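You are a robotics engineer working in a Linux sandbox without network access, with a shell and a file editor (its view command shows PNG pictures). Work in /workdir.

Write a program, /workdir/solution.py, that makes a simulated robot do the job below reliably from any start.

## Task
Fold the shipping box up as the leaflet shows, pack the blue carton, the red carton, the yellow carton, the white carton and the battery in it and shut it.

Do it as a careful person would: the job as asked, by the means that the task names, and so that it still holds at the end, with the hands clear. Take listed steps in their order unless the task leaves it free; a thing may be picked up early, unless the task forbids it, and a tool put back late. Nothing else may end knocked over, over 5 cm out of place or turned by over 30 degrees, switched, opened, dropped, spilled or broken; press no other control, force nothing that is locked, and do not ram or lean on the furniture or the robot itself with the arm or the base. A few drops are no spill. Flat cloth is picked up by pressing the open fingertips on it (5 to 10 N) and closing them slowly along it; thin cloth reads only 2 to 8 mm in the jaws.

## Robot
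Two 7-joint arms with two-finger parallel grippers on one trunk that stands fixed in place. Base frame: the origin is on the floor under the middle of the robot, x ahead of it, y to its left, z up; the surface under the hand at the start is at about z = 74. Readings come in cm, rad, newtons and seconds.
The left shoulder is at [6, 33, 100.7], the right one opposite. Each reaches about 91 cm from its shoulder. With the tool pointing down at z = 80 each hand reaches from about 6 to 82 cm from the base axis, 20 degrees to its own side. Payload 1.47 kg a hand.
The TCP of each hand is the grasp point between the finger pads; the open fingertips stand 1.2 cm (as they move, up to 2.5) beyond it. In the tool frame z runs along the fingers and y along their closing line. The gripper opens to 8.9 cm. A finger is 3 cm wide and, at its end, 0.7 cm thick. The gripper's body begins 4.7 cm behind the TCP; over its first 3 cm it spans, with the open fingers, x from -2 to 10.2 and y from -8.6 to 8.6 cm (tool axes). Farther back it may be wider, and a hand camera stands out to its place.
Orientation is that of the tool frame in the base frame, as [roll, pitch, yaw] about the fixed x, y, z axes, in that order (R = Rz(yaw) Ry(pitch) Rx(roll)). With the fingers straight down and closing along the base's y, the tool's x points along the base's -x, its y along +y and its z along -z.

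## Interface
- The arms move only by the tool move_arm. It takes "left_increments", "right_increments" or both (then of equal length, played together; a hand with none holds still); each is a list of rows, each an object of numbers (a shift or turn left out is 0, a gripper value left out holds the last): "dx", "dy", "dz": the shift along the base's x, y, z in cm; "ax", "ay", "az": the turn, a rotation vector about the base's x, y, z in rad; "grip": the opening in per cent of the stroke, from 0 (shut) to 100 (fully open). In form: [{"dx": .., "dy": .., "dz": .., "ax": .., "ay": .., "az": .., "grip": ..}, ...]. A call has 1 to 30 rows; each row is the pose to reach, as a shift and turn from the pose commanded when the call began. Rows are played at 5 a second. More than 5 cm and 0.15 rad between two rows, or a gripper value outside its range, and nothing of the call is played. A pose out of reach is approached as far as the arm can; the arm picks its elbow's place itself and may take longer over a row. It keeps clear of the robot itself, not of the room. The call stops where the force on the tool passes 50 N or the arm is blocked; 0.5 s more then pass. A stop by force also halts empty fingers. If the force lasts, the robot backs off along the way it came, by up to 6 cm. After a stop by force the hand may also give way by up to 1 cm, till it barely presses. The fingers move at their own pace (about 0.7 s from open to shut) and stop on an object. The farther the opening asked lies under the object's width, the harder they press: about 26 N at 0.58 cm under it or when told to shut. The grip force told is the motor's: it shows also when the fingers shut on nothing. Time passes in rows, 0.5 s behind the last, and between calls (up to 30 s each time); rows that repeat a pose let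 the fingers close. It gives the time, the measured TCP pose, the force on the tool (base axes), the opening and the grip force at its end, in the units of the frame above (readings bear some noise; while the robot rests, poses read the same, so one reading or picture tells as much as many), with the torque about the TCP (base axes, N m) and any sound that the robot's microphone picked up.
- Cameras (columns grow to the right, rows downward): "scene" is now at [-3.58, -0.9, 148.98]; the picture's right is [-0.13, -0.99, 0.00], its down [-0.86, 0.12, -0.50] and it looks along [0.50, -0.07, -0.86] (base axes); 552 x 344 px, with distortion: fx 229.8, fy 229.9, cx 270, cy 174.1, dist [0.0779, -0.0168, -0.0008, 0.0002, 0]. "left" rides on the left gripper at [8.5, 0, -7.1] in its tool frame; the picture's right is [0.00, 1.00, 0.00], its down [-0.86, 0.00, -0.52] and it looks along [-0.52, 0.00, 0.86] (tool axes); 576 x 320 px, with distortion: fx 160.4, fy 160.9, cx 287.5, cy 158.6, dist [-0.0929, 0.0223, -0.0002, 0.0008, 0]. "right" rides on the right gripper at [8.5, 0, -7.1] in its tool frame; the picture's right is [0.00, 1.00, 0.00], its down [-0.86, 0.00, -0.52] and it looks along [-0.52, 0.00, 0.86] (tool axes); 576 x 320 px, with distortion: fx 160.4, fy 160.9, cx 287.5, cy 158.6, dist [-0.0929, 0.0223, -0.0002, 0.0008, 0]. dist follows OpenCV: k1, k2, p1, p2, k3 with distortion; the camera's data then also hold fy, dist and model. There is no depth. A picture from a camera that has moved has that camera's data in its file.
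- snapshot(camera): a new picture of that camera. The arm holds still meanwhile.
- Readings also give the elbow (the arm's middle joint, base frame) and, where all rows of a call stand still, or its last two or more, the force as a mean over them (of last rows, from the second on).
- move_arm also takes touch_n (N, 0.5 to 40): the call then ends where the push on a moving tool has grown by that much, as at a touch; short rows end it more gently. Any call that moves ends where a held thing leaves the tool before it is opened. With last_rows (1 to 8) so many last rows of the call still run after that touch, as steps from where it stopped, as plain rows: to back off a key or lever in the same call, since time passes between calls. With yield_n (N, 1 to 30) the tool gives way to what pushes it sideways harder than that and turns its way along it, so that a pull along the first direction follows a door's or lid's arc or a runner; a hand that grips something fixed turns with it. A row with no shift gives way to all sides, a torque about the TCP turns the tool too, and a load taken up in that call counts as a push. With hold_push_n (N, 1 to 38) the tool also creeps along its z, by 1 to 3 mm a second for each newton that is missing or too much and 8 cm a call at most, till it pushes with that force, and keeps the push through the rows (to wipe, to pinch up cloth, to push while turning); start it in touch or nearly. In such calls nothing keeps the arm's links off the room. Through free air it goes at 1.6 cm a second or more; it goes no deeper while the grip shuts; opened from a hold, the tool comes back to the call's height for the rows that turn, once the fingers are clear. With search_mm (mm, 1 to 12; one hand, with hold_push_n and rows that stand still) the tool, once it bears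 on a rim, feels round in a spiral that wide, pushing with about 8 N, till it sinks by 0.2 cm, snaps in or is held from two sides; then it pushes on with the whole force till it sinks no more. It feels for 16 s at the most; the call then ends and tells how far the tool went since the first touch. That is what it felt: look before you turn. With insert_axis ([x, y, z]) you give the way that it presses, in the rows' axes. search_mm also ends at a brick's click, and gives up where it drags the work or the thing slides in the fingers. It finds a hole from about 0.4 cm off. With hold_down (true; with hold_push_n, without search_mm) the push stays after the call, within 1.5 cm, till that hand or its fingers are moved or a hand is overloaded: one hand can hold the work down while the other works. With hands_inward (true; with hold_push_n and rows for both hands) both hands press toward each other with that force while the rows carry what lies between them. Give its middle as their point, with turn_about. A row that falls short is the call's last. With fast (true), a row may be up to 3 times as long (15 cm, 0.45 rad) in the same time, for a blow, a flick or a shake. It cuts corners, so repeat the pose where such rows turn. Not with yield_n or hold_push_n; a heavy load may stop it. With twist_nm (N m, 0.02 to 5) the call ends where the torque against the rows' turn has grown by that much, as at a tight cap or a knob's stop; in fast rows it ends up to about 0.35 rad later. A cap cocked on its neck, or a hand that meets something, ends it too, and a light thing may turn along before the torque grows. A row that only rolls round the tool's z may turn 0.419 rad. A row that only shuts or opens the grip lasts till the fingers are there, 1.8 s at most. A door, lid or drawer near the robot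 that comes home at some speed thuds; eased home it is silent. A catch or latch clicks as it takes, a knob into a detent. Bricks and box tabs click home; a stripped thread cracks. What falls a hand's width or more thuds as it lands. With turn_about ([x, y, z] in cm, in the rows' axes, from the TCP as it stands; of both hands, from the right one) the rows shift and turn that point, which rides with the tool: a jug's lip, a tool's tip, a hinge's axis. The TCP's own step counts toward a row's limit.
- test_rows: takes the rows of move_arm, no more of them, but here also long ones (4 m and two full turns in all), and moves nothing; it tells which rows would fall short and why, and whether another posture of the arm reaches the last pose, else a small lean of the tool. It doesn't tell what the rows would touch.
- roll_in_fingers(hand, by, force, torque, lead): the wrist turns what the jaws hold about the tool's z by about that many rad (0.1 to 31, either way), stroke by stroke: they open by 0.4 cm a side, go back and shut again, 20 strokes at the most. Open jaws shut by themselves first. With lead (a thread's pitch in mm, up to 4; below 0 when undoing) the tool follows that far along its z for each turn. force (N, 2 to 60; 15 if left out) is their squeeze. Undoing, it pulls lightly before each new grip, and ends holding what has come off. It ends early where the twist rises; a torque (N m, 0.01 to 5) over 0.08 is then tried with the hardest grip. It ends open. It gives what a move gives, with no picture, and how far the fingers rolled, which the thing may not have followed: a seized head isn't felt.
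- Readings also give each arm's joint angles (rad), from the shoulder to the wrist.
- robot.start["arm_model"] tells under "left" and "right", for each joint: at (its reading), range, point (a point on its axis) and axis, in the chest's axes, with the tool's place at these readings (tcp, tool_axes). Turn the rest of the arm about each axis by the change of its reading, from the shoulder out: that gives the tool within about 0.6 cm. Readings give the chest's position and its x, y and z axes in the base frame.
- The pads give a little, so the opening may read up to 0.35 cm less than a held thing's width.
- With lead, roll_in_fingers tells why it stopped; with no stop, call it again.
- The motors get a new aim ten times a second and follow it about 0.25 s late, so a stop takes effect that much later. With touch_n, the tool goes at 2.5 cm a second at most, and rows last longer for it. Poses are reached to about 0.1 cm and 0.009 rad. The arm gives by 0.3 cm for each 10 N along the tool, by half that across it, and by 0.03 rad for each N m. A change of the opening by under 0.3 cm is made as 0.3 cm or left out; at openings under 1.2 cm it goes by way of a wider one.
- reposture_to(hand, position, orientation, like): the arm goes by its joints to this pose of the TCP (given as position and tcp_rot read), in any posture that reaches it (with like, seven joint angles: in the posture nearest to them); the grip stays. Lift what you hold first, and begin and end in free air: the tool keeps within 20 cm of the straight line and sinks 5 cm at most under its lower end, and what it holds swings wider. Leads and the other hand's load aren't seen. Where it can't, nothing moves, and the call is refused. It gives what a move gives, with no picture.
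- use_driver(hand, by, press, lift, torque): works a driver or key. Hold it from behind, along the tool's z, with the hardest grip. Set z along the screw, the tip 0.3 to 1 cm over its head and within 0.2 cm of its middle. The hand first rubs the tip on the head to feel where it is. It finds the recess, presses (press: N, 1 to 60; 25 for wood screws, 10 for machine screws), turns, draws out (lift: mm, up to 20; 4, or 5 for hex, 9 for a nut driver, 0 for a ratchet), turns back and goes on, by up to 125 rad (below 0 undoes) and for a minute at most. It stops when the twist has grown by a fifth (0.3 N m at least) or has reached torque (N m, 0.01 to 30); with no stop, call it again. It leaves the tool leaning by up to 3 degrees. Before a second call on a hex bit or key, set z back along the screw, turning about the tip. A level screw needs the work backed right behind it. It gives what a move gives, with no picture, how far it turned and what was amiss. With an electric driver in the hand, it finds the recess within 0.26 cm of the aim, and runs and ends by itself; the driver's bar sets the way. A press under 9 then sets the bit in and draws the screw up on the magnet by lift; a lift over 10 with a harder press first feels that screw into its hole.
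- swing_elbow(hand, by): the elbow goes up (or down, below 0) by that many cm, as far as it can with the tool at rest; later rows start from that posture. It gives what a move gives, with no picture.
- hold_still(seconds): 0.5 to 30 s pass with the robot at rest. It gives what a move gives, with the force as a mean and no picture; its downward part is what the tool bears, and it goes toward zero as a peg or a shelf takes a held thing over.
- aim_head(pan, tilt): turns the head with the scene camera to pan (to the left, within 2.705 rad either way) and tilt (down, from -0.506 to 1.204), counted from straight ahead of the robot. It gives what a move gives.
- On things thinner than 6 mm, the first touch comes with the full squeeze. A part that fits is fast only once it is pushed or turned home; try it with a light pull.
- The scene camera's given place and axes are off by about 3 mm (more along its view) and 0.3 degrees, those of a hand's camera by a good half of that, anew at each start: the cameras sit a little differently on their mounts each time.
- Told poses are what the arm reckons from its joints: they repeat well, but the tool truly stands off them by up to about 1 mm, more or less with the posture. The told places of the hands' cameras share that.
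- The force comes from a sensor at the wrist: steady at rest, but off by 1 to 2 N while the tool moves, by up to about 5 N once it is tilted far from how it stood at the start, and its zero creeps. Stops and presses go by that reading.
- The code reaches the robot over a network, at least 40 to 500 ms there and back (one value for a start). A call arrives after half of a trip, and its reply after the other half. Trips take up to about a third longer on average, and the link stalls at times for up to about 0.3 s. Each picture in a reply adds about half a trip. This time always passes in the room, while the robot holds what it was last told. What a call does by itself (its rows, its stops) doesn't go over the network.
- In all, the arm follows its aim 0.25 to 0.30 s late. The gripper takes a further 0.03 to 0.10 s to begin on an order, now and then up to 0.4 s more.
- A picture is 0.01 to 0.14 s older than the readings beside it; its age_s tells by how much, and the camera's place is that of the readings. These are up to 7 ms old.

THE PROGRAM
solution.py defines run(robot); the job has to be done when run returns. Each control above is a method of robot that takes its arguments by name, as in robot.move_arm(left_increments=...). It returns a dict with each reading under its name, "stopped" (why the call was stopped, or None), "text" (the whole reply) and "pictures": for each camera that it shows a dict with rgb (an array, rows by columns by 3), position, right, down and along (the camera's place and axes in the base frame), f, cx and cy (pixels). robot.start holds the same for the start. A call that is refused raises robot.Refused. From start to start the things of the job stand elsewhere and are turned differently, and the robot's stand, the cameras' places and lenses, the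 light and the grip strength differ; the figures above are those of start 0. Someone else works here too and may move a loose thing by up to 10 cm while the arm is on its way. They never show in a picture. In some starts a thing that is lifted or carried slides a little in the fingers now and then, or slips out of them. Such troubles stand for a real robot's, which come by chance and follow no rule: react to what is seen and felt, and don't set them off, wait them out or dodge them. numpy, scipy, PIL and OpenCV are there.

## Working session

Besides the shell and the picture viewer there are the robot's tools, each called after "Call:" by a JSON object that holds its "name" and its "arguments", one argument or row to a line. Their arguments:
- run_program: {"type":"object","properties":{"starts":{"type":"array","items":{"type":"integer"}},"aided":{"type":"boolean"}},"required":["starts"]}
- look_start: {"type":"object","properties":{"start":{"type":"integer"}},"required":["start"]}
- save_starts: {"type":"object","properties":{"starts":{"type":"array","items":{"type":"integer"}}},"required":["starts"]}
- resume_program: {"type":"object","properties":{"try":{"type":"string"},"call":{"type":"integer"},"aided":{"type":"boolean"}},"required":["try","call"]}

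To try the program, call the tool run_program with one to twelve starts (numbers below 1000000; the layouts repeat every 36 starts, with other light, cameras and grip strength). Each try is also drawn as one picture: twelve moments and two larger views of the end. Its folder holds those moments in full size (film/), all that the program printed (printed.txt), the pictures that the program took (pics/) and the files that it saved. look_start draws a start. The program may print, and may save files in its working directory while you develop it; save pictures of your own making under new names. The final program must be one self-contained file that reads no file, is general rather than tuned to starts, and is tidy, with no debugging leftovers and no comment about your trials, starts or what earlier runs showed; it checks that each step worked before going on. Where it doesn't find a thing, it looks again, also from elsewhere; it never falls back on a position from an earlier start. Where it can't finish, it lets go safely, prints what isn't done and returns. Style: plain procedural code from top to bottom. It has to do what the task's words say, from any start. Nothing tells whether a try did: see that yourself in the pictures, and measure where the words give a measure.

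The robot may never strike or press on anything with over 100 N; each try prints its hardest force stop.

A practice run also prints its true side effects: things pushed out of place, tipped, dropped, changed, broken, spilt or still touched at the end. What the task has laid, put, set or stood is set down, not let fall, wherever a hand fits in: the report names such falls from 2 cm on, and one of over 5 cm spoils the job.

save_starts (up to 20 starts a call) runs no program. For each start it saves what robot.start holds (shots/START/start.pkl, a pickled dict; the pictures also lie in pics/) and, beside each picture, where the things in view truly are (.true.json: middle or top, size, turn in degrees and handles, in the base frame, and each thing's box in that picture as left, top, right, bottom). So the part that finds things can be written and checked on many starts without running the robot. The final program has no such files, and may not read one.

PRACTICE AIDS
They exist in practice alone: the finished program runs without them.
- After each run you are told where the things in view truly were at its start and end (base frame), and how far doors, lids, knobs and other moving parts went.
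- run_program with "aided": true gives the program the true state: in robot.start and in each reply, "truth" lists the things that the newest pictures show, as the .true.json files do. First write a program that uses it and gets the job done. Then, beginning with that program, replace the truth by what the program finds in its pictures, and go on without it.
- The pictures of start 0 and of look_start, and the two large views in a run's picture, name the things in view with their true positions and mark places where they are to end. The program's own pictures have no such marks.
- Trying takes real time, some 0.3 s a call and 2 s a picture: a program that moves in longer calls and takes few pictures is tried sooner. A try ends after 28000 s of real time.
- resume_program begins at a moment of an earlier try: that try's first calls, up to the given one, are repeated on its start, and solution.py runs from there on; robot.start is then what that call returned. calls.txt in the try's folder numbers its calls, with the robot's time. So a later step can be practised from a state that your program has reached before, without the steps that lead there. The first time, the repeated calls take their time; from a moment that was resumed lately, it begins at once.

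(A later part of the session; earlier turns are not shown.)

```bash
cd /workdir && ls && cat lib2.py && cat steps.py && tail -40 solution.py
```

```text
lib0.py
lib1.py
lib2.py
pics
runs
shots
solution.py
start0
steps.py
tools
view
import numpy as np, cv2
from scipy.spatial.transform import Rotation as Rot
np.set_printoptions(precision=2,suppress=True,linewidth=200)
DOWN=np.array([[-1.,0,0],[0,1,0],[0,0,-1]])
HANDS=('left','right'); HAND={1:'left',-1:'right'}
S={'cmd':{},'grip':{},'c':np.array([50,0,74.]),'B':np.eye(3)}
def turn(axis,a): return Rot.from_rotvec(np.radians(a)*np.array(axis,float)).as_matrix()
def rz(a): return turn([0,0,1],a)
def sind(a): return np.sin(np.radians(a))
def cosd(a): return np.cos(np.radians(a))
def lean(toward,tilt,yaw=180): return turn([-sind(toward),cosd(toward),0],tilt)@rz(yaw)@DOWN
def pose(h):
    r=S['r']; return np.array(r[h+'_position'],float),Rot.from_euler('xyz',r[h+'_tcp_rot']).as_matrix()
def sync(h):
    p,R=pose(h); f=np.array(S['r'][h+'_force'])
    if np.linalg.norm(f)<3: f=f*0
    S['cmd'][h]=(p-0.015*f-0.015*R[:,2]*(R[:,2]@f),R)
def begin(robot):
    S['robot']=robot; S['r']=robot.start
    for h in HANDS:
        sync(h); S['grip'][h]=min(100,max(0,S['r'][h+'_finger_gap']/8.88*100))
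def setbox(c,yaw): S['c']=np.array([c[0],c[1],74.]); S['B']=rz(yaw)
def reach(gap): return np.interp(gap,[0,0.89,2.22,4.44,6.66,8.88],[2.45,2.51,2.53,2.37,1.96,1.23])
def tipoff(R,gap,finger):
    return np.array([0,0 if finger is None else np.sign(R[:,1]@np.array(finger))*gap/2,reach(gap)])
def tip(p,R,gap=0,finger=None):
    return S['c']+S['B']@(np.array(p,float)-R@tipoff(R,gap,finger)),S['B']@R,gap/8.88*100
def where(h,finger=None):
    p,R=pose(h); R=S['B'].T@R
    return S['B'].T@(p-S['c'])+R@tipoff(R,S['r'][h+'_finger_gap'],finger)
def force(h): return S['B'].T@np.array(S['r'].get(h+'_mean force',S['r'][h+'_force']))
def move(paths,step=4.0,astep=0.14,**kw):
    paths={h:(w if isinstance(w,list) else [w]) for h,w in paths.items()}
    m=max(len(w) for w in paths.values())
    last={h:S['cmd'][h]+(S['grip'][h],) for h in paths}
    seq={h:[] for h in paths}
    for i in range(m):
        n=1;seg={}
        for h,w in paths.items():
            p,R,g=w[min(i,len(w)-1)]; p0,R0,g0=last[h]
            d=np.array(p,float)-p0; r=Rot.from_matrix(R@R0.T).as_rotvec()
            n=int(max(n,np.ceil(np.linalg.norm(d)/step),np.ceil(np.linalg.norm(r)/astep),np.ceil(abs(g-g0)/20)))
            seg[h]=(p0,R0,g0,d,r,g); last[h]=(np.array(p,float),R,g)
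        for h,(p0,R0,g0,d,r,g) in seg.items():
            seq[h]+=[(p0+d*k/n,Rot.from_rotvec(r*k/n).as_matrix()@R0,g0+(g-g0)*k/n) for k in range(1,n+1)]
    N=len(next(iter(seq.values())));i=0
    while i<N:
        j=i;args={h+'_increments':[] for h in seq}
        while j<N and j-i<30:
            rv={h:Rot.from_matrix(seq[h][j][1]@S['cmd'][h][1].T).as_rotvec() for h in seq}
            if max(np.linalg.norm(v) for v in rv.values())>2.8: break
            for h in seq:
                row=dict(zip(['dx','dy','dz','ax','ay','az'],map(float,np.r_[seq[h][j][0]-S['cmd'][h][0],rv[h]])))
                row['grip']=float(np.clip(seq[h][j][2],0,100)); args[h+'_increments'].append(row)
            j+=1
        r=S['r']=S['robot'].move_arm(**args,**kw)
        for h in seq:
            S['grip'][h]=seq[h][j-1][2]; S['cmd'][h]=seq[h][j-1][:2]
        notes=[l for l in r['text'].split('\n') if not l.startswith(('t:','stops so','left_','right_','chest','head','truth')) and 'joints allow' not in l]
        for l in notes: print('   NOTE',l[:260])
        for h in seq:
            if not r['stopped'] and np.linalg.norm(pose(h)[0]-S['cmd'][h][0])>0.6+0.1*np.linalg.norm(r[h+"_force"]):
                print('   SHORT',h,pose(h)[0]-S['cmd'][h][0]); sync(h)
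        if r['stopped']:
            for h in HANDS: sync(h)
            return False
        i=j
    return True
def rise(h,z):
    p,R=S['cmd'][h]; return np.array([p[0],p[1],max(p[2],74+z)]),R,S['grip'][h]
def wait(t): S['r']=S['robot'].hold_still(seconds=t)
ANG={}
def look(cam='scene',tag='',take=False):
    r=S['robot'].snapshot(camera=cam); out=[]
    T=r.get('truth',[])
    if isinstance(T,dict): T=T.get('things',T)
    S['T']=T
    for t in T:
        if 'now' in t: ANG[t['name'][13:]]=t['now']; out.append('%s=%.0f'%(''.join(w[0] for w in t['name'][13:].split()) if 'flap' not in t['name'] else 'flap',t['now']))
        if t['name']=='shipping box':
            S['true']=(t['centre'],t['yaw']+90); print('  box%s %.0f/%s'%(t['centre'],t['yaw']+90,t['tilt']),end='')
            if take: setbox(np.array(t['centre'])+0.0,t['yaw']+90)
    print('  %s:'%(tag),' '.join(sorted(o for o in out if not o.endswith(('=0','=-0'))))); return r
def rep(h,tag='',finger=None): print(tag,h[0],where(h,finger).round(1),'F',force(h).round(1),'g',S['r'][h+'_finger_gap'],'t',S['r']['t'])
def home():
    for s in (1,-1):
        h=HAND[s]
        S['r']=S['robot'].reposture_to(hand=h,position=[42,24*s,100],orientation=[np.pi,0,0],like=[0.24*s,-0.36,0,2.3,0,1.2,0.24*s]); sync(h); rep(h,'home')
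Z=np.array([0,0,1.])
def aside(s): return tip((0,17*s,12),lean(90*s,25))
def away(s):
    h=HAND[s]; move({h:[rise(h,11),aside(s)]})
def nudge(h,d):
    p,R=S['cmd'][h]; return p+S['B']@np.array(d,float),R,S['grip'][h]
def hold(s,u,v,tilt=25,press=1.2):
    h=HAND[s]; R=lean(90*s,tilt)
    move({h:[rise(h,11),tip((u,v,9),R),tip((u,v,1.0),R),tip((u,v,0.3),R),tip((u-0.2,v+0.15*s,0.3-press/2),R),tip((u-0.4,v+0.3*s,0.3-press),R)]}); rep(h,'hold')
def brace(s,push):
    h=HAND[s]; f=force(h)
    move({h:nudge(h,np.r_[(f[:2]-push[:2])/14,(f[2]-28)/30])}); rep(h,'brace')
def lift(s,hinge,out,width,yaw,angles,squeeze=10):
    """hinge: (u,v) of the point on the crease; out: direction (deg) from crease to the free edge"""
    h=HAND[s]; d=np.array([cosd(out),sind(out),0]); H=np.array([*hinge,0]); gap=6
    def at(r,a,z): return tip(H+d*r*cosd(a)+Z*(z+r*sind(a)),lean(out,6+a/3,yaw),gap,d)
    brace(-s,-4*d)
    r=width-0.7
    move({h:[rise(h,11),at(width+0.6,0,9),at(width+0.6,0,0.8),at(width+0.6,0,0.2),at(width+0.6,0,-0.15),at(width+0.6,0,-0.3),at(width,0,-0.35),at(r,0,-0.4)]+[at(r,0,z) for z in (-0.25,-0.15,-0.05,0.05)]})
    print(where(h,d),force(h)); r-=np.clip((squeeze-force(h)@d)/12,-0.5,0.6)
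    move({h:[at(r,0,0.05)]*2+[at(r,a,0.05) for a in angles]}); rep(h,'lifted',d); look(h)
    ok=force(h)@d>3
    move({h:nudge(h,d*2.5+Z*0.5)},step=1)
    if not ok: raise SystemExit
def side(s):
    h=HAND[s]
    lift(s,(0,9.15*s),90*s,4.85,180,np.r_[1:15:2,16:53:4])
    R=lean(90*s,33)
    def at(a): return tip((0,s*(9.15+3.8*cosd(a)+0.5*sind(a)),max(0.6,0.15+3.8*sind(a)-0.5*cosd(a))),R)
    move({h:[tip((0,s*15.5,5),R),tip((0,s*15,0.6),R)]+[at(a) for a in np.linspace(15,144,14)]},step=2); wait(6); rep(h,'folded'); look(h)
    move({h:[at(a) for a in (130,115,100,90,80,70)]+[tip((0,s*13,9),R)]},step=2); look(h,'rest',True)
def ear(s,e,hand=None):
    h=hand or HAND[s]; R=lean(0,0); inner=(0,-s,0)
    def at(a,gap=6.5,z=2.5,rho=4.2,back=0):
        u=e*(6.82+rho*cosd(a)+0.15*sind(a)+1.5); v=9.5-rho*sind(a)+0.15*cosd(a)+(0.9 if a<90 else 0)+back
        return tip((u,s*v,z),R,gap,inner)
    def pinch(gap,z=2.5): return tip((e*1.6,s*(9.3-gap),z),R,gap,inner)
    move({h:[rise(h,11),at(0,z=9,back=1.6),at(0,back=1.6)]+[at(a) for a in np.linspace(0,115,12)]+[pinch(4.5),pinch(3),pinch(1.7)]},step=2.5)
    wait(3); rep(h,'pinched',inner); look(h)
    move({h:[pinch(4),pinch(4,9)]},step=2); look(h,'rest',True)
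def front(s):
    h=HAND[s]; yaw=180+90*s; inner=(1,0,0)
    lift(s,(-7.15,0),180,10.15,yaw,np.r_[1:12:1.2,13:30:2]); look(h,'lifted')
    R=lean(180,31,yaw)
    def up(a): return tip((-7.15-8.5*cosd(a)-0.75*sind(a),0,max(0.6,0.15+8.5*sind(a)-0.5*cosd(a))),R)
    move({h:[tip((-19,0,6),R),tip((-18.5,0,0.8),R)]+[up(a) for a in np.linspace(10,88,10)]},step=2); rep(h,'up'); look(h)
    def over(b):
        n=np.array([-cosd(b),0,sind(b)]); d=np.array([sind(b),0,cosd(b)])
        if b<=90: return tip(np.array([-7.15,0,4.97])+4.3*d+(0.15+max(0,0.7*cosd(b+31)))*n,R,min(1,b/60)*5.26,inner)
        p=np.array([-6.46,0,4.97])+3.6*d+0.15*n; t=np.interp(b,[90,160],[31,0])
        return tip(p,lean(180,t,yaw),(p[0]+7.3)/cosd(t),inner)
    for b in range(0,180,20):
        move({h:[over(b+k) for k in (5,10,15,20)]}); rep(h,b+20,inner); look(h)
    move({h:tip((-6.8,0,1.4),lean(0,0,yaw),0.7)}); rep(h,'pinch'); print(S['r'][h+'_gripper_force']); look(h)
    move({h:[tip((-6.8,0,1.4),lean(0,0,yaw),3.5)]*2+[tip((-6.8,0,9),lean(0,0,yaw),3.5)]}); look(h,'rest',True)
    move({h:[at(r,0,0.05)]*2+[at(r,a,0.05) for a in angles]}); rep(h,'lifted',d); look(h)
    ok=force(h)@d>3
    move({h:nudge(h,d*2.5+Z*0.5)},step=1)
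    if not ok: raise SystemExit
def side(s):
    h=HAND[s]
    lift(s,(0,9.15*s),90*s,4.85,180,np.r_[1:15:2,16:53:4])
    R=lean(90*s,33)
    def at(a): return tip((0,s*(9.15+3.8*cosd(a)+0.5*sind(a)),max(0.6,0.15+3.8*sind(a)-0.5*cosd(a))),R)
    move({h:[tip((0,s*15.5,5),R),tip((0,s*15,0.6),R)]+[at(a) for a in np.linspace(15,144,14)]},step=2); wait(6); rep(h,'folded'); look(h)
    move({h:[at(a) for a in (130,115,100,90,80,70)]+[tip((0,s*13,9),R)]},step=2); look(h,'rest',True)
def ear(s,e,hand=None):
    h=hand or HAND[s]; R=lean(0,0); inner=(0,-s,0)
    def at(a,gap=6.5,z=2.5,rho=4.2,back=0):
        u=e*(6.82+rho*cosd(a)+0.15*sind(a)+1.5); v=9.5-rho*sind(a)+0.15*cosd(a)+(0.9 if a<90 else 0)+back
        return tip((u,s*v,z),R,gap,inner)
    def pinch(gap,z=2.5): return tip((e*1.6,s*(9.3-gap),z),R,gap,inner)
    move({h:[rise(h,11),at(0,z=9,back=1.6),at(0,back=1.6)]+[at(a) for a in np.linspace(0,115,12)]+[pinch(4.5),pinch(3),pinch(1.7)]},step=2.5)
    wait(3); rep(h,'pinched',inner); look(h)
    move({h:[pinch(4),pinch(4,9)]},step=2); look(h,'rest',True)
def front(s):
    h=HAND[s]; yaw=180+90*s; inner=(1,0,0)
    lift(s,(-7.15,0),180,10.15,yaw,np.r_[1:12:1.2,13:30:2]); look(h,'lifted')
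    R=lean(180,31,yaw)
    def up(a): return tip((-7.15-8.5*cosd(a)-0.75*sind(a),0,max(0.6,0.15+8.5*sind(a)-0.5*cosd(a))),R)
    move({h:[tip((-19,0,6),R),tip((-18.5,0,0.8),R)]+[up(a) for a in np.linspace(10,88,10)]},step=2); rep(h,'up'); look(h)
    def over(b):
        n=np.array([-cosd(b),0,sind(b)]); d=np.array([sind(b),0,cosd(b)])
        if b<=90: return tip(np.array([-7.15,0,4.97])+4.3*d+(0.15+max(0,0.7*cosd(b+31)))*n,R,min(1,b/60)*5.26,inner)
        p=np.array([-6.46,0,4.97])+3.6*d+0.15*n; t=np.interp(b,[90,160],[31,0])
        return tip(p,lean(180,t,yaw),(p[0]+7.3)/cosd(t),inner)
    for b in range(0,180,20):
        move({h:[over(b+k) for k in (5,10,15,20)]}); rep(h,b+20,inner); look(h)
    move({h:tip((-6.8,0,1.4),lean(0,0,yaw),0.7)}); rep(h,'pinch'); print(S['r'][h+'_gripper_force']); look(h)
    move({h:[tip((-6.8,0,1.4),lean(0,0,yaw),3.5)]*2+[tip((-6.8,0,9),lean(0,0,yaw),3.5)]}); look(h,'rest',True)
def run(robot):
  try:
    begin(robot); setbox((43.6,-6.5),-5.5)
    front(-1); look('scene')
  except SystemExit: pass
```

```bash
cd /workdir && cat tools/cam.py tools/kin.py tools/lay.py tools/mont.py tools/p.sh; ls tries 2>/dev/null | tail; ls view | tail -50
```

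```text
import numpy as np, cv2, json, pickle
def K(p): return np.array([[p['f'],0,p['cx']],[0,p.get('fy',p['f']),p['cy']],[0,0,1.]])
def axes(p): return np.array([p['right'],p['down'],p['along']],float)
def ray(p,uv):
    n=cv2.undistortPoints(np.array(uv,float).reshape(-1,1,2),K(p),np.array(p['dist'],float)).reshape(-1,2)
    return np.c_[n,np.ones(len(n))]@axes(p)
def onplane(p,uv,z):
    d=ray(p,uv); o=np.array(p['position'],float)
    return o+d*((z-o[2])/d[:,2])[:,None]
def project(p,X):
    Xc=(np.array(X,float).reshape(-1,3)-np.array(p['position']))@axes(p).T
    x=Xc[:,0]/Xc[:,2];y=Xc[:,1]/Xc[:,2];r=x*x+y*y
    k1,k2,p1,p2,k3=p['dist']
    g=1+k1*r+k2*r*r+k3*r**3
    return np.c_[p['f']*(x*g+2*p1*x*y+p2*(r+2*x*x))+p['cx'],p.get('fy',p['f'])*(y*g+p1*(r+2*y*y)+2*p2*x*y)+p['cy']]
def load(path):
    from PIL import Image
    p=json.load(open(path.replace('.png','.json'))); p['rgb']=np.array(Image.open(path).convert('RGB')); return p
import numpy as np, pickle
from scipy.spatial.transform import Rotation as Rot
def rodr(a,t):
    K=np.array([[0,-a[2],a[1]],[a[2],0,-a[0]],[-a[1],a[0],0]]); return np.eye(3)+np.sin(t)*K+(1-np.cos(t))*K@K
class Arm:
    def __init__(s,m):
        s.q0=np.array(m['at']); s.lo,s.hi=np.array(m['range']).T; s.P=np.array(m['point'])+[0,0,100.7]
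        s.A=np.array(m['axis']); s.A/=np.linalg.norm(s.A,axis=1)[:,None]
        s.t=np.array(m['tcp'])+[0,0,100.7]; s.R=Rot.from_matrix(np.array(m['tool_axes']).T).as_matrix()
    def fk(s,q):
        R=np.eye(3);t=np.zeros(3);P=[];A=[]
        for i in range(7):
            P.append(R@s.P[i]+t);A.append(R@s.A[i])
            Ri=rodr(s.A[i],q[i]-s.q0[i]); t=t+R@(s.P[i]-Ri@s.P[i]); R=R@Ri
        return R@s.t+t,R@s.R,np.array(P),np.array(A)
    def ik(s,p,R,q,it=60,mid=0.0):
        q=np.array(q,float)
        for k in range(it):
            t,Rr,P,A=s.fk(q); e=np.r_[(p-t)/30,Rot.from_matrix(R@Rr.T).as_rotvec()]
            if np.abs(e).max()<1e-3: break
            J=np.r_[np.cross(A,t-P).T/30,A.T]
            free=np.ones(7)
            for _ in range(3):
                Jf=J*free; dq=Jf.T@np.linalg.solve(Jf@Jf.T+1e-3*np.eye(6),e)
                bad=((q<=s.lo+1e-6)&(dq<0))|((q>=s.hi-1e-6)&(dq>0))
                if not bad.any(): break
                free[bad]=0
            q=np.clip(q+dq*min(1,0.3/max(1e-9,np.abs(dq).max())),s.lo,s.hi)
        return q,np.linalg.norm(e[:3])*30,np.linalg.norm(e[3:])
_d=pickle.load(open('/workdir/shots/0/start.pkl','rb'))
ARM={h:Arm(_d['arm_model'][h]) for h in ('left','right')}
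if __name__=='__main__':
    np.set_printoptions(precision=2,suppress=True,linewidth=200)
    print(ARM['right'].fk([1.536,0.091,-1.129,2.166,0.101,0.941,-1.222])[:3])
    for s in range(36):
        d=pickle.load(open(f'/workdir/shots/{s}/start.pkl','rb'))
        print(s,*[(np.array(d[h+'_position']).round().astype(int).tolist(),np.array(d[h+'_tcp_rot']).round(1).tolist(),np.array(d[h+'_joint angles']).round(1).tolist()) for h in ARM])
import json,numpy as np
LAY={}
for s in range(36):
    T={}
    for c in ['scene','left','right']:
        d=json.load(open(f'/workdir/shots/{s}/pics/000_{c}.true.json'))
        for t in d['things']: T[(t['name'],tuple(t.get('centre',t.get('top'))))]=t
    L=list(T.values()); b=[t for t in L if t['name']=='shipping box']
    LAY[s]=dict(box=(b[0]['centre'][0],b[0]['centre'][1],(b[0]['yaw']+90+180)%360-180) if b else None,
      items=[t for t in L if t['name'] in('carton','battery')],other=[t for t in L if t['name'] not in('carton','battery') and 'shipping' not in t['name']])
if __name__=='__main__':
    for s,l in LAY.items():
        if not l['box']: print(s,None); continue
        x,y,a=l['box']; c,si=np.cos(np.radians(a)),np.sin(np.radians(a))
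        f=lambda t:((t['centre'][0]-x)*c+(t['centre'][1]-y)*si,-(t['centre'][0]-x)*si+(t['centre'][1]-y)*c)
        print('%2d (%.0f,%3.0f,%3.0f)'%(s,x,y,a),' '.join('%s(%3.0f,%3.0f)'%(('%.0f'%t['size'][0]),*f(t)) for t in l['items']),'|',' '.join('%s(%.0f,%.0f)'%(t['name'][:3],*f(t)) for t in l['other'] if abs(f(t)[1])<38))
import sys
from PIL import Image
# mont.py out cols scale [r] files
out,cols,sc=sys.argv[1],int(sys.argv[2]),float(sys.argv[3]); fs=sys.argv[4:]
rot=fs[0]=='r'
if rot: fs=fs[1:]
ims=[Image.open(f).convert('RGB') for f in fs]
ims=[m.rotate(180) if rot and 'scene' not in f else m for m,f in zip(ims,fs)]
ims=[m.resize((int(m.width*sc),int(m.height*sc)),Image.LANCZOS) for m in ims]
W=max(m.width for m in ims);H=max(m.height for m in ims)
o=Image.new('RGB',(W*cols,H*((len(ims)+cols-1)//cols)))
from PIL import ImageDraw
for i,m in enumerate(ims):
    ImageDraw.Draw(m).text((3,3),fs[i].split('/')[-1],fill=(255,255,0))
    o.paste(m,((i%cols)*W,(i//cols)*H))
o.save(out)
#!/bin/bash
d=$(ls -d /workdir/runs/*/ | tail -1); cut -c1-${1:-120} $d/printed.txt
a.png
b.png
c.png
```

View /workdir/start0/pics/000_scene.png

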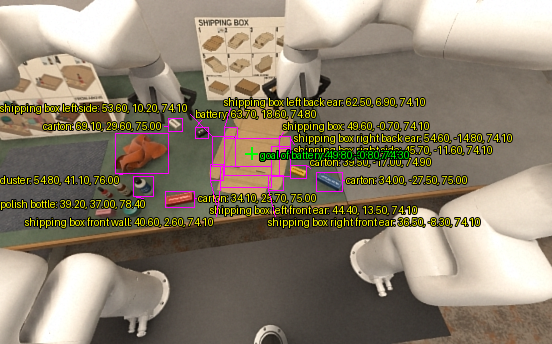

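```bash
cd /workdir && ls runs; ls runs/026_start26 runs/026_start26/pics; python3 tools/lay.py; cat tools/leaf.py; nproc
```

```text
002_start1
004_start0
005_start0
006_start0
007_start0
008_start0
009_start0
010_start0
011_start0
012_start0
013_start0
014_start0
015_start0
016_start0
017_start0
018_start0
019_start0
020_start26
021_start26
022_start26
023_start26
024_start26
025_start26
026_start26
runs/026_start26:
calls.txt
film
film.png
pics
printed.txt
solution.py

runs/026_start26/pics:
072_right.json
072_right.png
075_right.json
075_right.png
077_right.json
077_right.png
080_right.json
080_right.png
082_right.json
082_right.png
084_right.json
084_right.png
086_right.json
086_right.png
089_right.json
089_right.png
091_right.json
091_right.png
093_right.json
093_right.png
095_right.json
095_right.png
098_right.json
098_right.png
100_right.json
100_right.png
102_right.json
102_right.png
103_scene.json
103_scene.png
 0 (50, -1,-20) 9( -5,-31) 9(-24, 20) 6( -4,-19) 5(  8, 35) 5(  7, 23) | pol(-23,32)
 1 (39, -0, 15) 9( 14,-33) 9( -0, 19) 6( -1,-28) 5( 29, 17) 5( 21, 17) | pol(8,31) oil(10,37) dus(24,31)
 2 (41, -1, 28) 9(-20,-18) 9( 14, 18) 6( 21,-22) 5( 30, 17) 5(  7, 33) | pol(16,34) dus(32,31)
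 3 (48, -8, -9) 9( 11,-17) 9(-10, 25) 6( -2,-21) 5( 11, 24) 5( 19, 21) | 
 4 (50,  6, -6) 9( -9,-25) 9( -6, 19) 6(  6,-21) 5(  9, 21) 5( 20, 21) | pol(-15,30)
 5 (58, -2,  2) 9( 25,-25) 9(  1, 24) 6(  6,-24) 5(  5, 32) 5( 15, 20) | 
 6 (49,  8,-10) 9( 22,-26) 9(  1, 25) 6( -1,-22) 5( 11, 33) 5( 12, 18) | pol(-11,38)
 7 (50,  9, 29) 9(-17,-13) 9( 19, 26) 6( -4,-20) 5( 12, 20) 5(  3, 26) | pol(14,36)
 8 (44,  0,  2) 9(-13,-31) 9( -2, 18) 6( -0,-19) 5(  5, 31) 5( 15, 26) | pol(-3,37)
 9 (56,  6,-20) 9( 32,-10) 9(-10, 20) 6( 21,-17) 5(-17, 26) 5(  3, 19) | pol(-19,31) pic(-27,32) oil(-21,37)
10 (52, -1,-20) 9( -3,-20) 9( 17, 23) 6( 38,  1) 5( 26, 26) 5(  3, 26) | pol(-15,35) pic(-23,36)
11 (58, -2, -1) 9( -7,-19) 9(-13, 19) 6(  9,-20) 5(-11, 28) 5( 14, 18) | 
12 (45,  8, -3) 9( 10,-27) 9( -3, 18) 6( 28,-19) 5( 22, 23) 5( -5, 27) | pol(-3,34) pic(-10,37)
13 (54,-14, 15) 9( -0,-28) 9( 29, 17) 6(  8,-19) 5(  5, 36) 5( 18, 26) | 
14 (52, -3,-18) 9(  5,-22) 9(-11, 20) 6( -8,-26) 5(-19, 26) 5(  8, 21) | pol(-20,35)
15 (54,  9, 21) 9(-13,-19) 9( 31, 18) 6(  3,-24) 5( 18, 20) 5(  9, 29) | pol(10,37)
16 (61,-20, -8) 9(-11,-19) 9( -6, 25) 6(  5,-18) 5( -3, 36) 5(  7, 30) | 
17 (51,  6,-12) 9(  5,-24) 9( -2, 19) 6( 18,-26) 5( -7, 25) 5( 11, 21) | pol(-14,29) pic(-21,31)
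18 (57, -4,-28) 9( 16,-30) 9(-18, 15) 6(  4,-24) 5(  1, 21) 5(  3, 29) | pol(-19,30) pic(-27,30)
19 (57,  8, -9) 9( -3,-21) 9(-20, 26) 6( 11,-18) 5( 16, 29) 5(  9, 21) | pol(-14,37)
20 (45,-12,-10) 9( -4,-24) 9( -8, 23) 6(  8,-22) 5( 11, 32) 5( 16, 17) | pol(-12,37)
21 (47,  8,-20) 9(  0,-29) 9(-20, 12) 6( 12,-24) 5( -6, 23) 5( 12, 28) | 
22 (46, -0, 19) 9(  2,-21) 9( -5, 32) 6(-13,-24) 5( 12, 27) 5( 24, 17) | pol(5,37)
23 (49, -4,  1) 9( -8,-18) 9(-10, 26) 6( 20,-23) 5(  4, 27) 5(  3, 20) | 
24 (50,-12,  2) 9( -3,-22) 9(-12, 22) 6(-14,-19) 5( 10, 22) 5(  2, 21) | 
25 (51, -5,-39) 9(  7,-22) 9(-10, 21) 6( 32,-16) 5(  2, 22) 5(-26, 15) | pol(-29,24)
26 (43, -6, -5) 9( 22,-19) 9( -6, 24) 6( 10,-20) 5(  5, 30) 5( 20, 36) | 
27 (46, -1, -3) 9( -3,-27) 9( -2, 27) 6( 11,-26) 5( 13, 19) 5( 11, 25) | pol(-4,37)
28 (58,  0,  1) 9(  8,-21) 9( -0, 26) 6( -1,-28) 5(  6, 21) 5( 22, 20) | pol(-3,37)
29 (46,  4, -9) 9(  5,-26) 9( -8, 19) 6( -7,-21) 5( 20, 25) 5( 10, 18) | pol(-8,37)
30 (46, -5, -1) 9(  2,-22) 9(-10, 21) 6( 14,-19) 5(  1, 25) 5( 12, 27) | pol(-8,37)
31 (48, -5, 19) 9(  1,-28) 9( -6, 26) 6(  9,-20) 5( 30, 28) 5(  7, 28) | 
32 (45,-10, 15) 9(  2,-19) 9( -4, 28) 6( 16,-27) 5(  6, 20) 5( 11, 27) | 
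33 (56, -8, 16) 9( 20,-27) 9( -6, 23) 6(  6,-22) 5( 13, 20) 5(  2, 19) | 
34 (50,  6,-34) 9(  1,-29) 9( -3, 32) 6( 16,-20) 5( -4, 20) 5(-21, -0) | pol(-29,23)
35 (56,  6,-32) 9(  7,-22) 9(-20, 19) 6( 31,-13) 5(-13, 23) 5(  0, 26) | pol(-24,27) oil(-28,32) pic(-32,26)
import sys,glob; sys.path.insert(0,'tools')
from cam import *
from PIL import Image
fs=sorted(glob.glob('runs/005_start0/pics/*right.png'))[1:]
TL=np.array([97.9,14.4,100.8]);TR=np.array([92.8,-27.1,100.6]);BL=np.array([83.0,16.2,74.6])
W,H=1890,1340
u,v=np.meshgrid(np.linspace(0,1,W),np.linspace(0,1,H))
P=TL+u[...,None]*(TR-TL)+v[...,None]*(BL-TL)
out=np.zeros((H,W,3),np.uint8)
for i,f in enumerate(fs[:12]):
    p=load(f); uv=project(p,P.reshape(-1,3)).reshape(H,W,2).astype(np.float32)
    im=cv2.remap(p['rgb'],uv[...,0],uv[...,1],cv2.INTER_CUBIC)
    r,c=divmod(i,4)
    vs=[0,0.39,0.69,1.01];us=[0,0.26,0.5,0.74,1.01]
    m=(v>=vs[r])&(v<vs[r+1])&(u>=us[c])&(u<us[c+1])
    out[m]=im[m]
Image.fromarray(out).save('view/a.png')
# blank
c=np.array([49.65,-0.7,74.3]);a=np.radians(-20);B=np.array([[np.cos(a),-np.sin(a),0],[np.sin(a),np.cos(a),0],[0,0,1]])
sc=30
U,V=np.meshgrid(np.arange(31*sc,-20*sc,-1)/sc,np.arange(16*sc,-16*sc,-1)/sc,indexing='ij')
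P=c+np.stack([U,V,0*U],-1)@B.T
out=np.zeros(U.shape+(3,),np.uint8)
cs=[(u,v) for u in (22,14,6,-4,-14) for v in (-9,9)]
D=np.array([np.hypot(U-u-2,V-v) for u,v in cs]); best=D.argmin(0)
for i,f in enumerate(fs[12:22]):
    p=load(f); uv=project(p,P.reshape(-1,3)).reshape(U.shape+(2,)).astype(np.float32)
    im=cv2.remap(p['rgb'],uv[...,0],uv[...,1],cv2.INTER_CUBIC); out[best==i]=im[best==i]
for k in range(-20,31):
    cv2.line(out,(0,(31-k)*sc),(8 if k%5 else 30,(31-k)*sc),(255,255,255),1)
    if k%5==0: cv2.putText(out,str(k),(30,(31-k)*sc),0,0.5,(255,255,255))
for k in range(-15,16):
    cv2.line(out,((16-k)*sc,0),((16-k)*sc,8 if k%5 else 30),(255,255,255),1)
Image.fromarray(out).save('view/b.png')
2
```

```bash
cd /workdir && python3 tools/leaf.py && cp view/a.png view/leaflet.png && cp view/b.png view/blank.png && cat runs/026_start26/calls.txt | cut -c1-100 | tail -60
```

```text
19 53.1 s snapshot
20 56.0 s move_arm
21 56.3 s snapshot
22 58.8 s move_arm
23 64.2 s move_arm
24 71.0 s hold_still
25 71.4 s snapshot
26 74.4 s move_arm
27 74.8 s snapshot
28 81.7 s move_arm
29 85.5 s hold_still
30 85.9 s snapshot
31 88.2 s move_arm
32 88.5 s snapshot
33 90.2 s move_arm
34 92.9 s move_arm
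35 99.8 s move_arm
36 103.6 s hold_still
37 104.0 s snapshot
38 106.2 s move_arm
39 106.6 s snapshot
40 107.1 s snapshot
41 113.0 s move_arm
42 115.0 s move_arm
43 117.2 s move_arm
44 117.6 s snapshot
45 120.5 s move_arm
46 120.9 s snapshot
47 122.5 s move_arm
48 123.6 s move_arm
49 127.5 s move_arm
50 132.6 s move_arm
51 132.9 s snapshot
52 134.6 s move_arm
53 134.9 s snapshot
54 139.6 s move_arm
55 139.9 s snapshot
56 141.8 s move_arm
57 142.1 s snapshot
58 144.0 s move_arm
59 144.3 s snapshot
60 146.2 s move_arm
61 146.5 s snapshot
62 148.4 s move_arm
63 148.8 s snapshot
64 150.6 s move_arm
65 150.9 s snapshot
66 152.8 s move_arm
67 153.2 s snapshot
68 155.1 s move_arm
69 155.5 s snapshot
70 157.4 s move_arm
71 157.7 s snapshot
72 159.5 s move_arm
73 159.9 s snapshot
74 161.7 s move_arm
75 162.2 s snapshot
76 164.6 s move_arm
77 165.0 s snapshot
78 165.5 s snapshot
```

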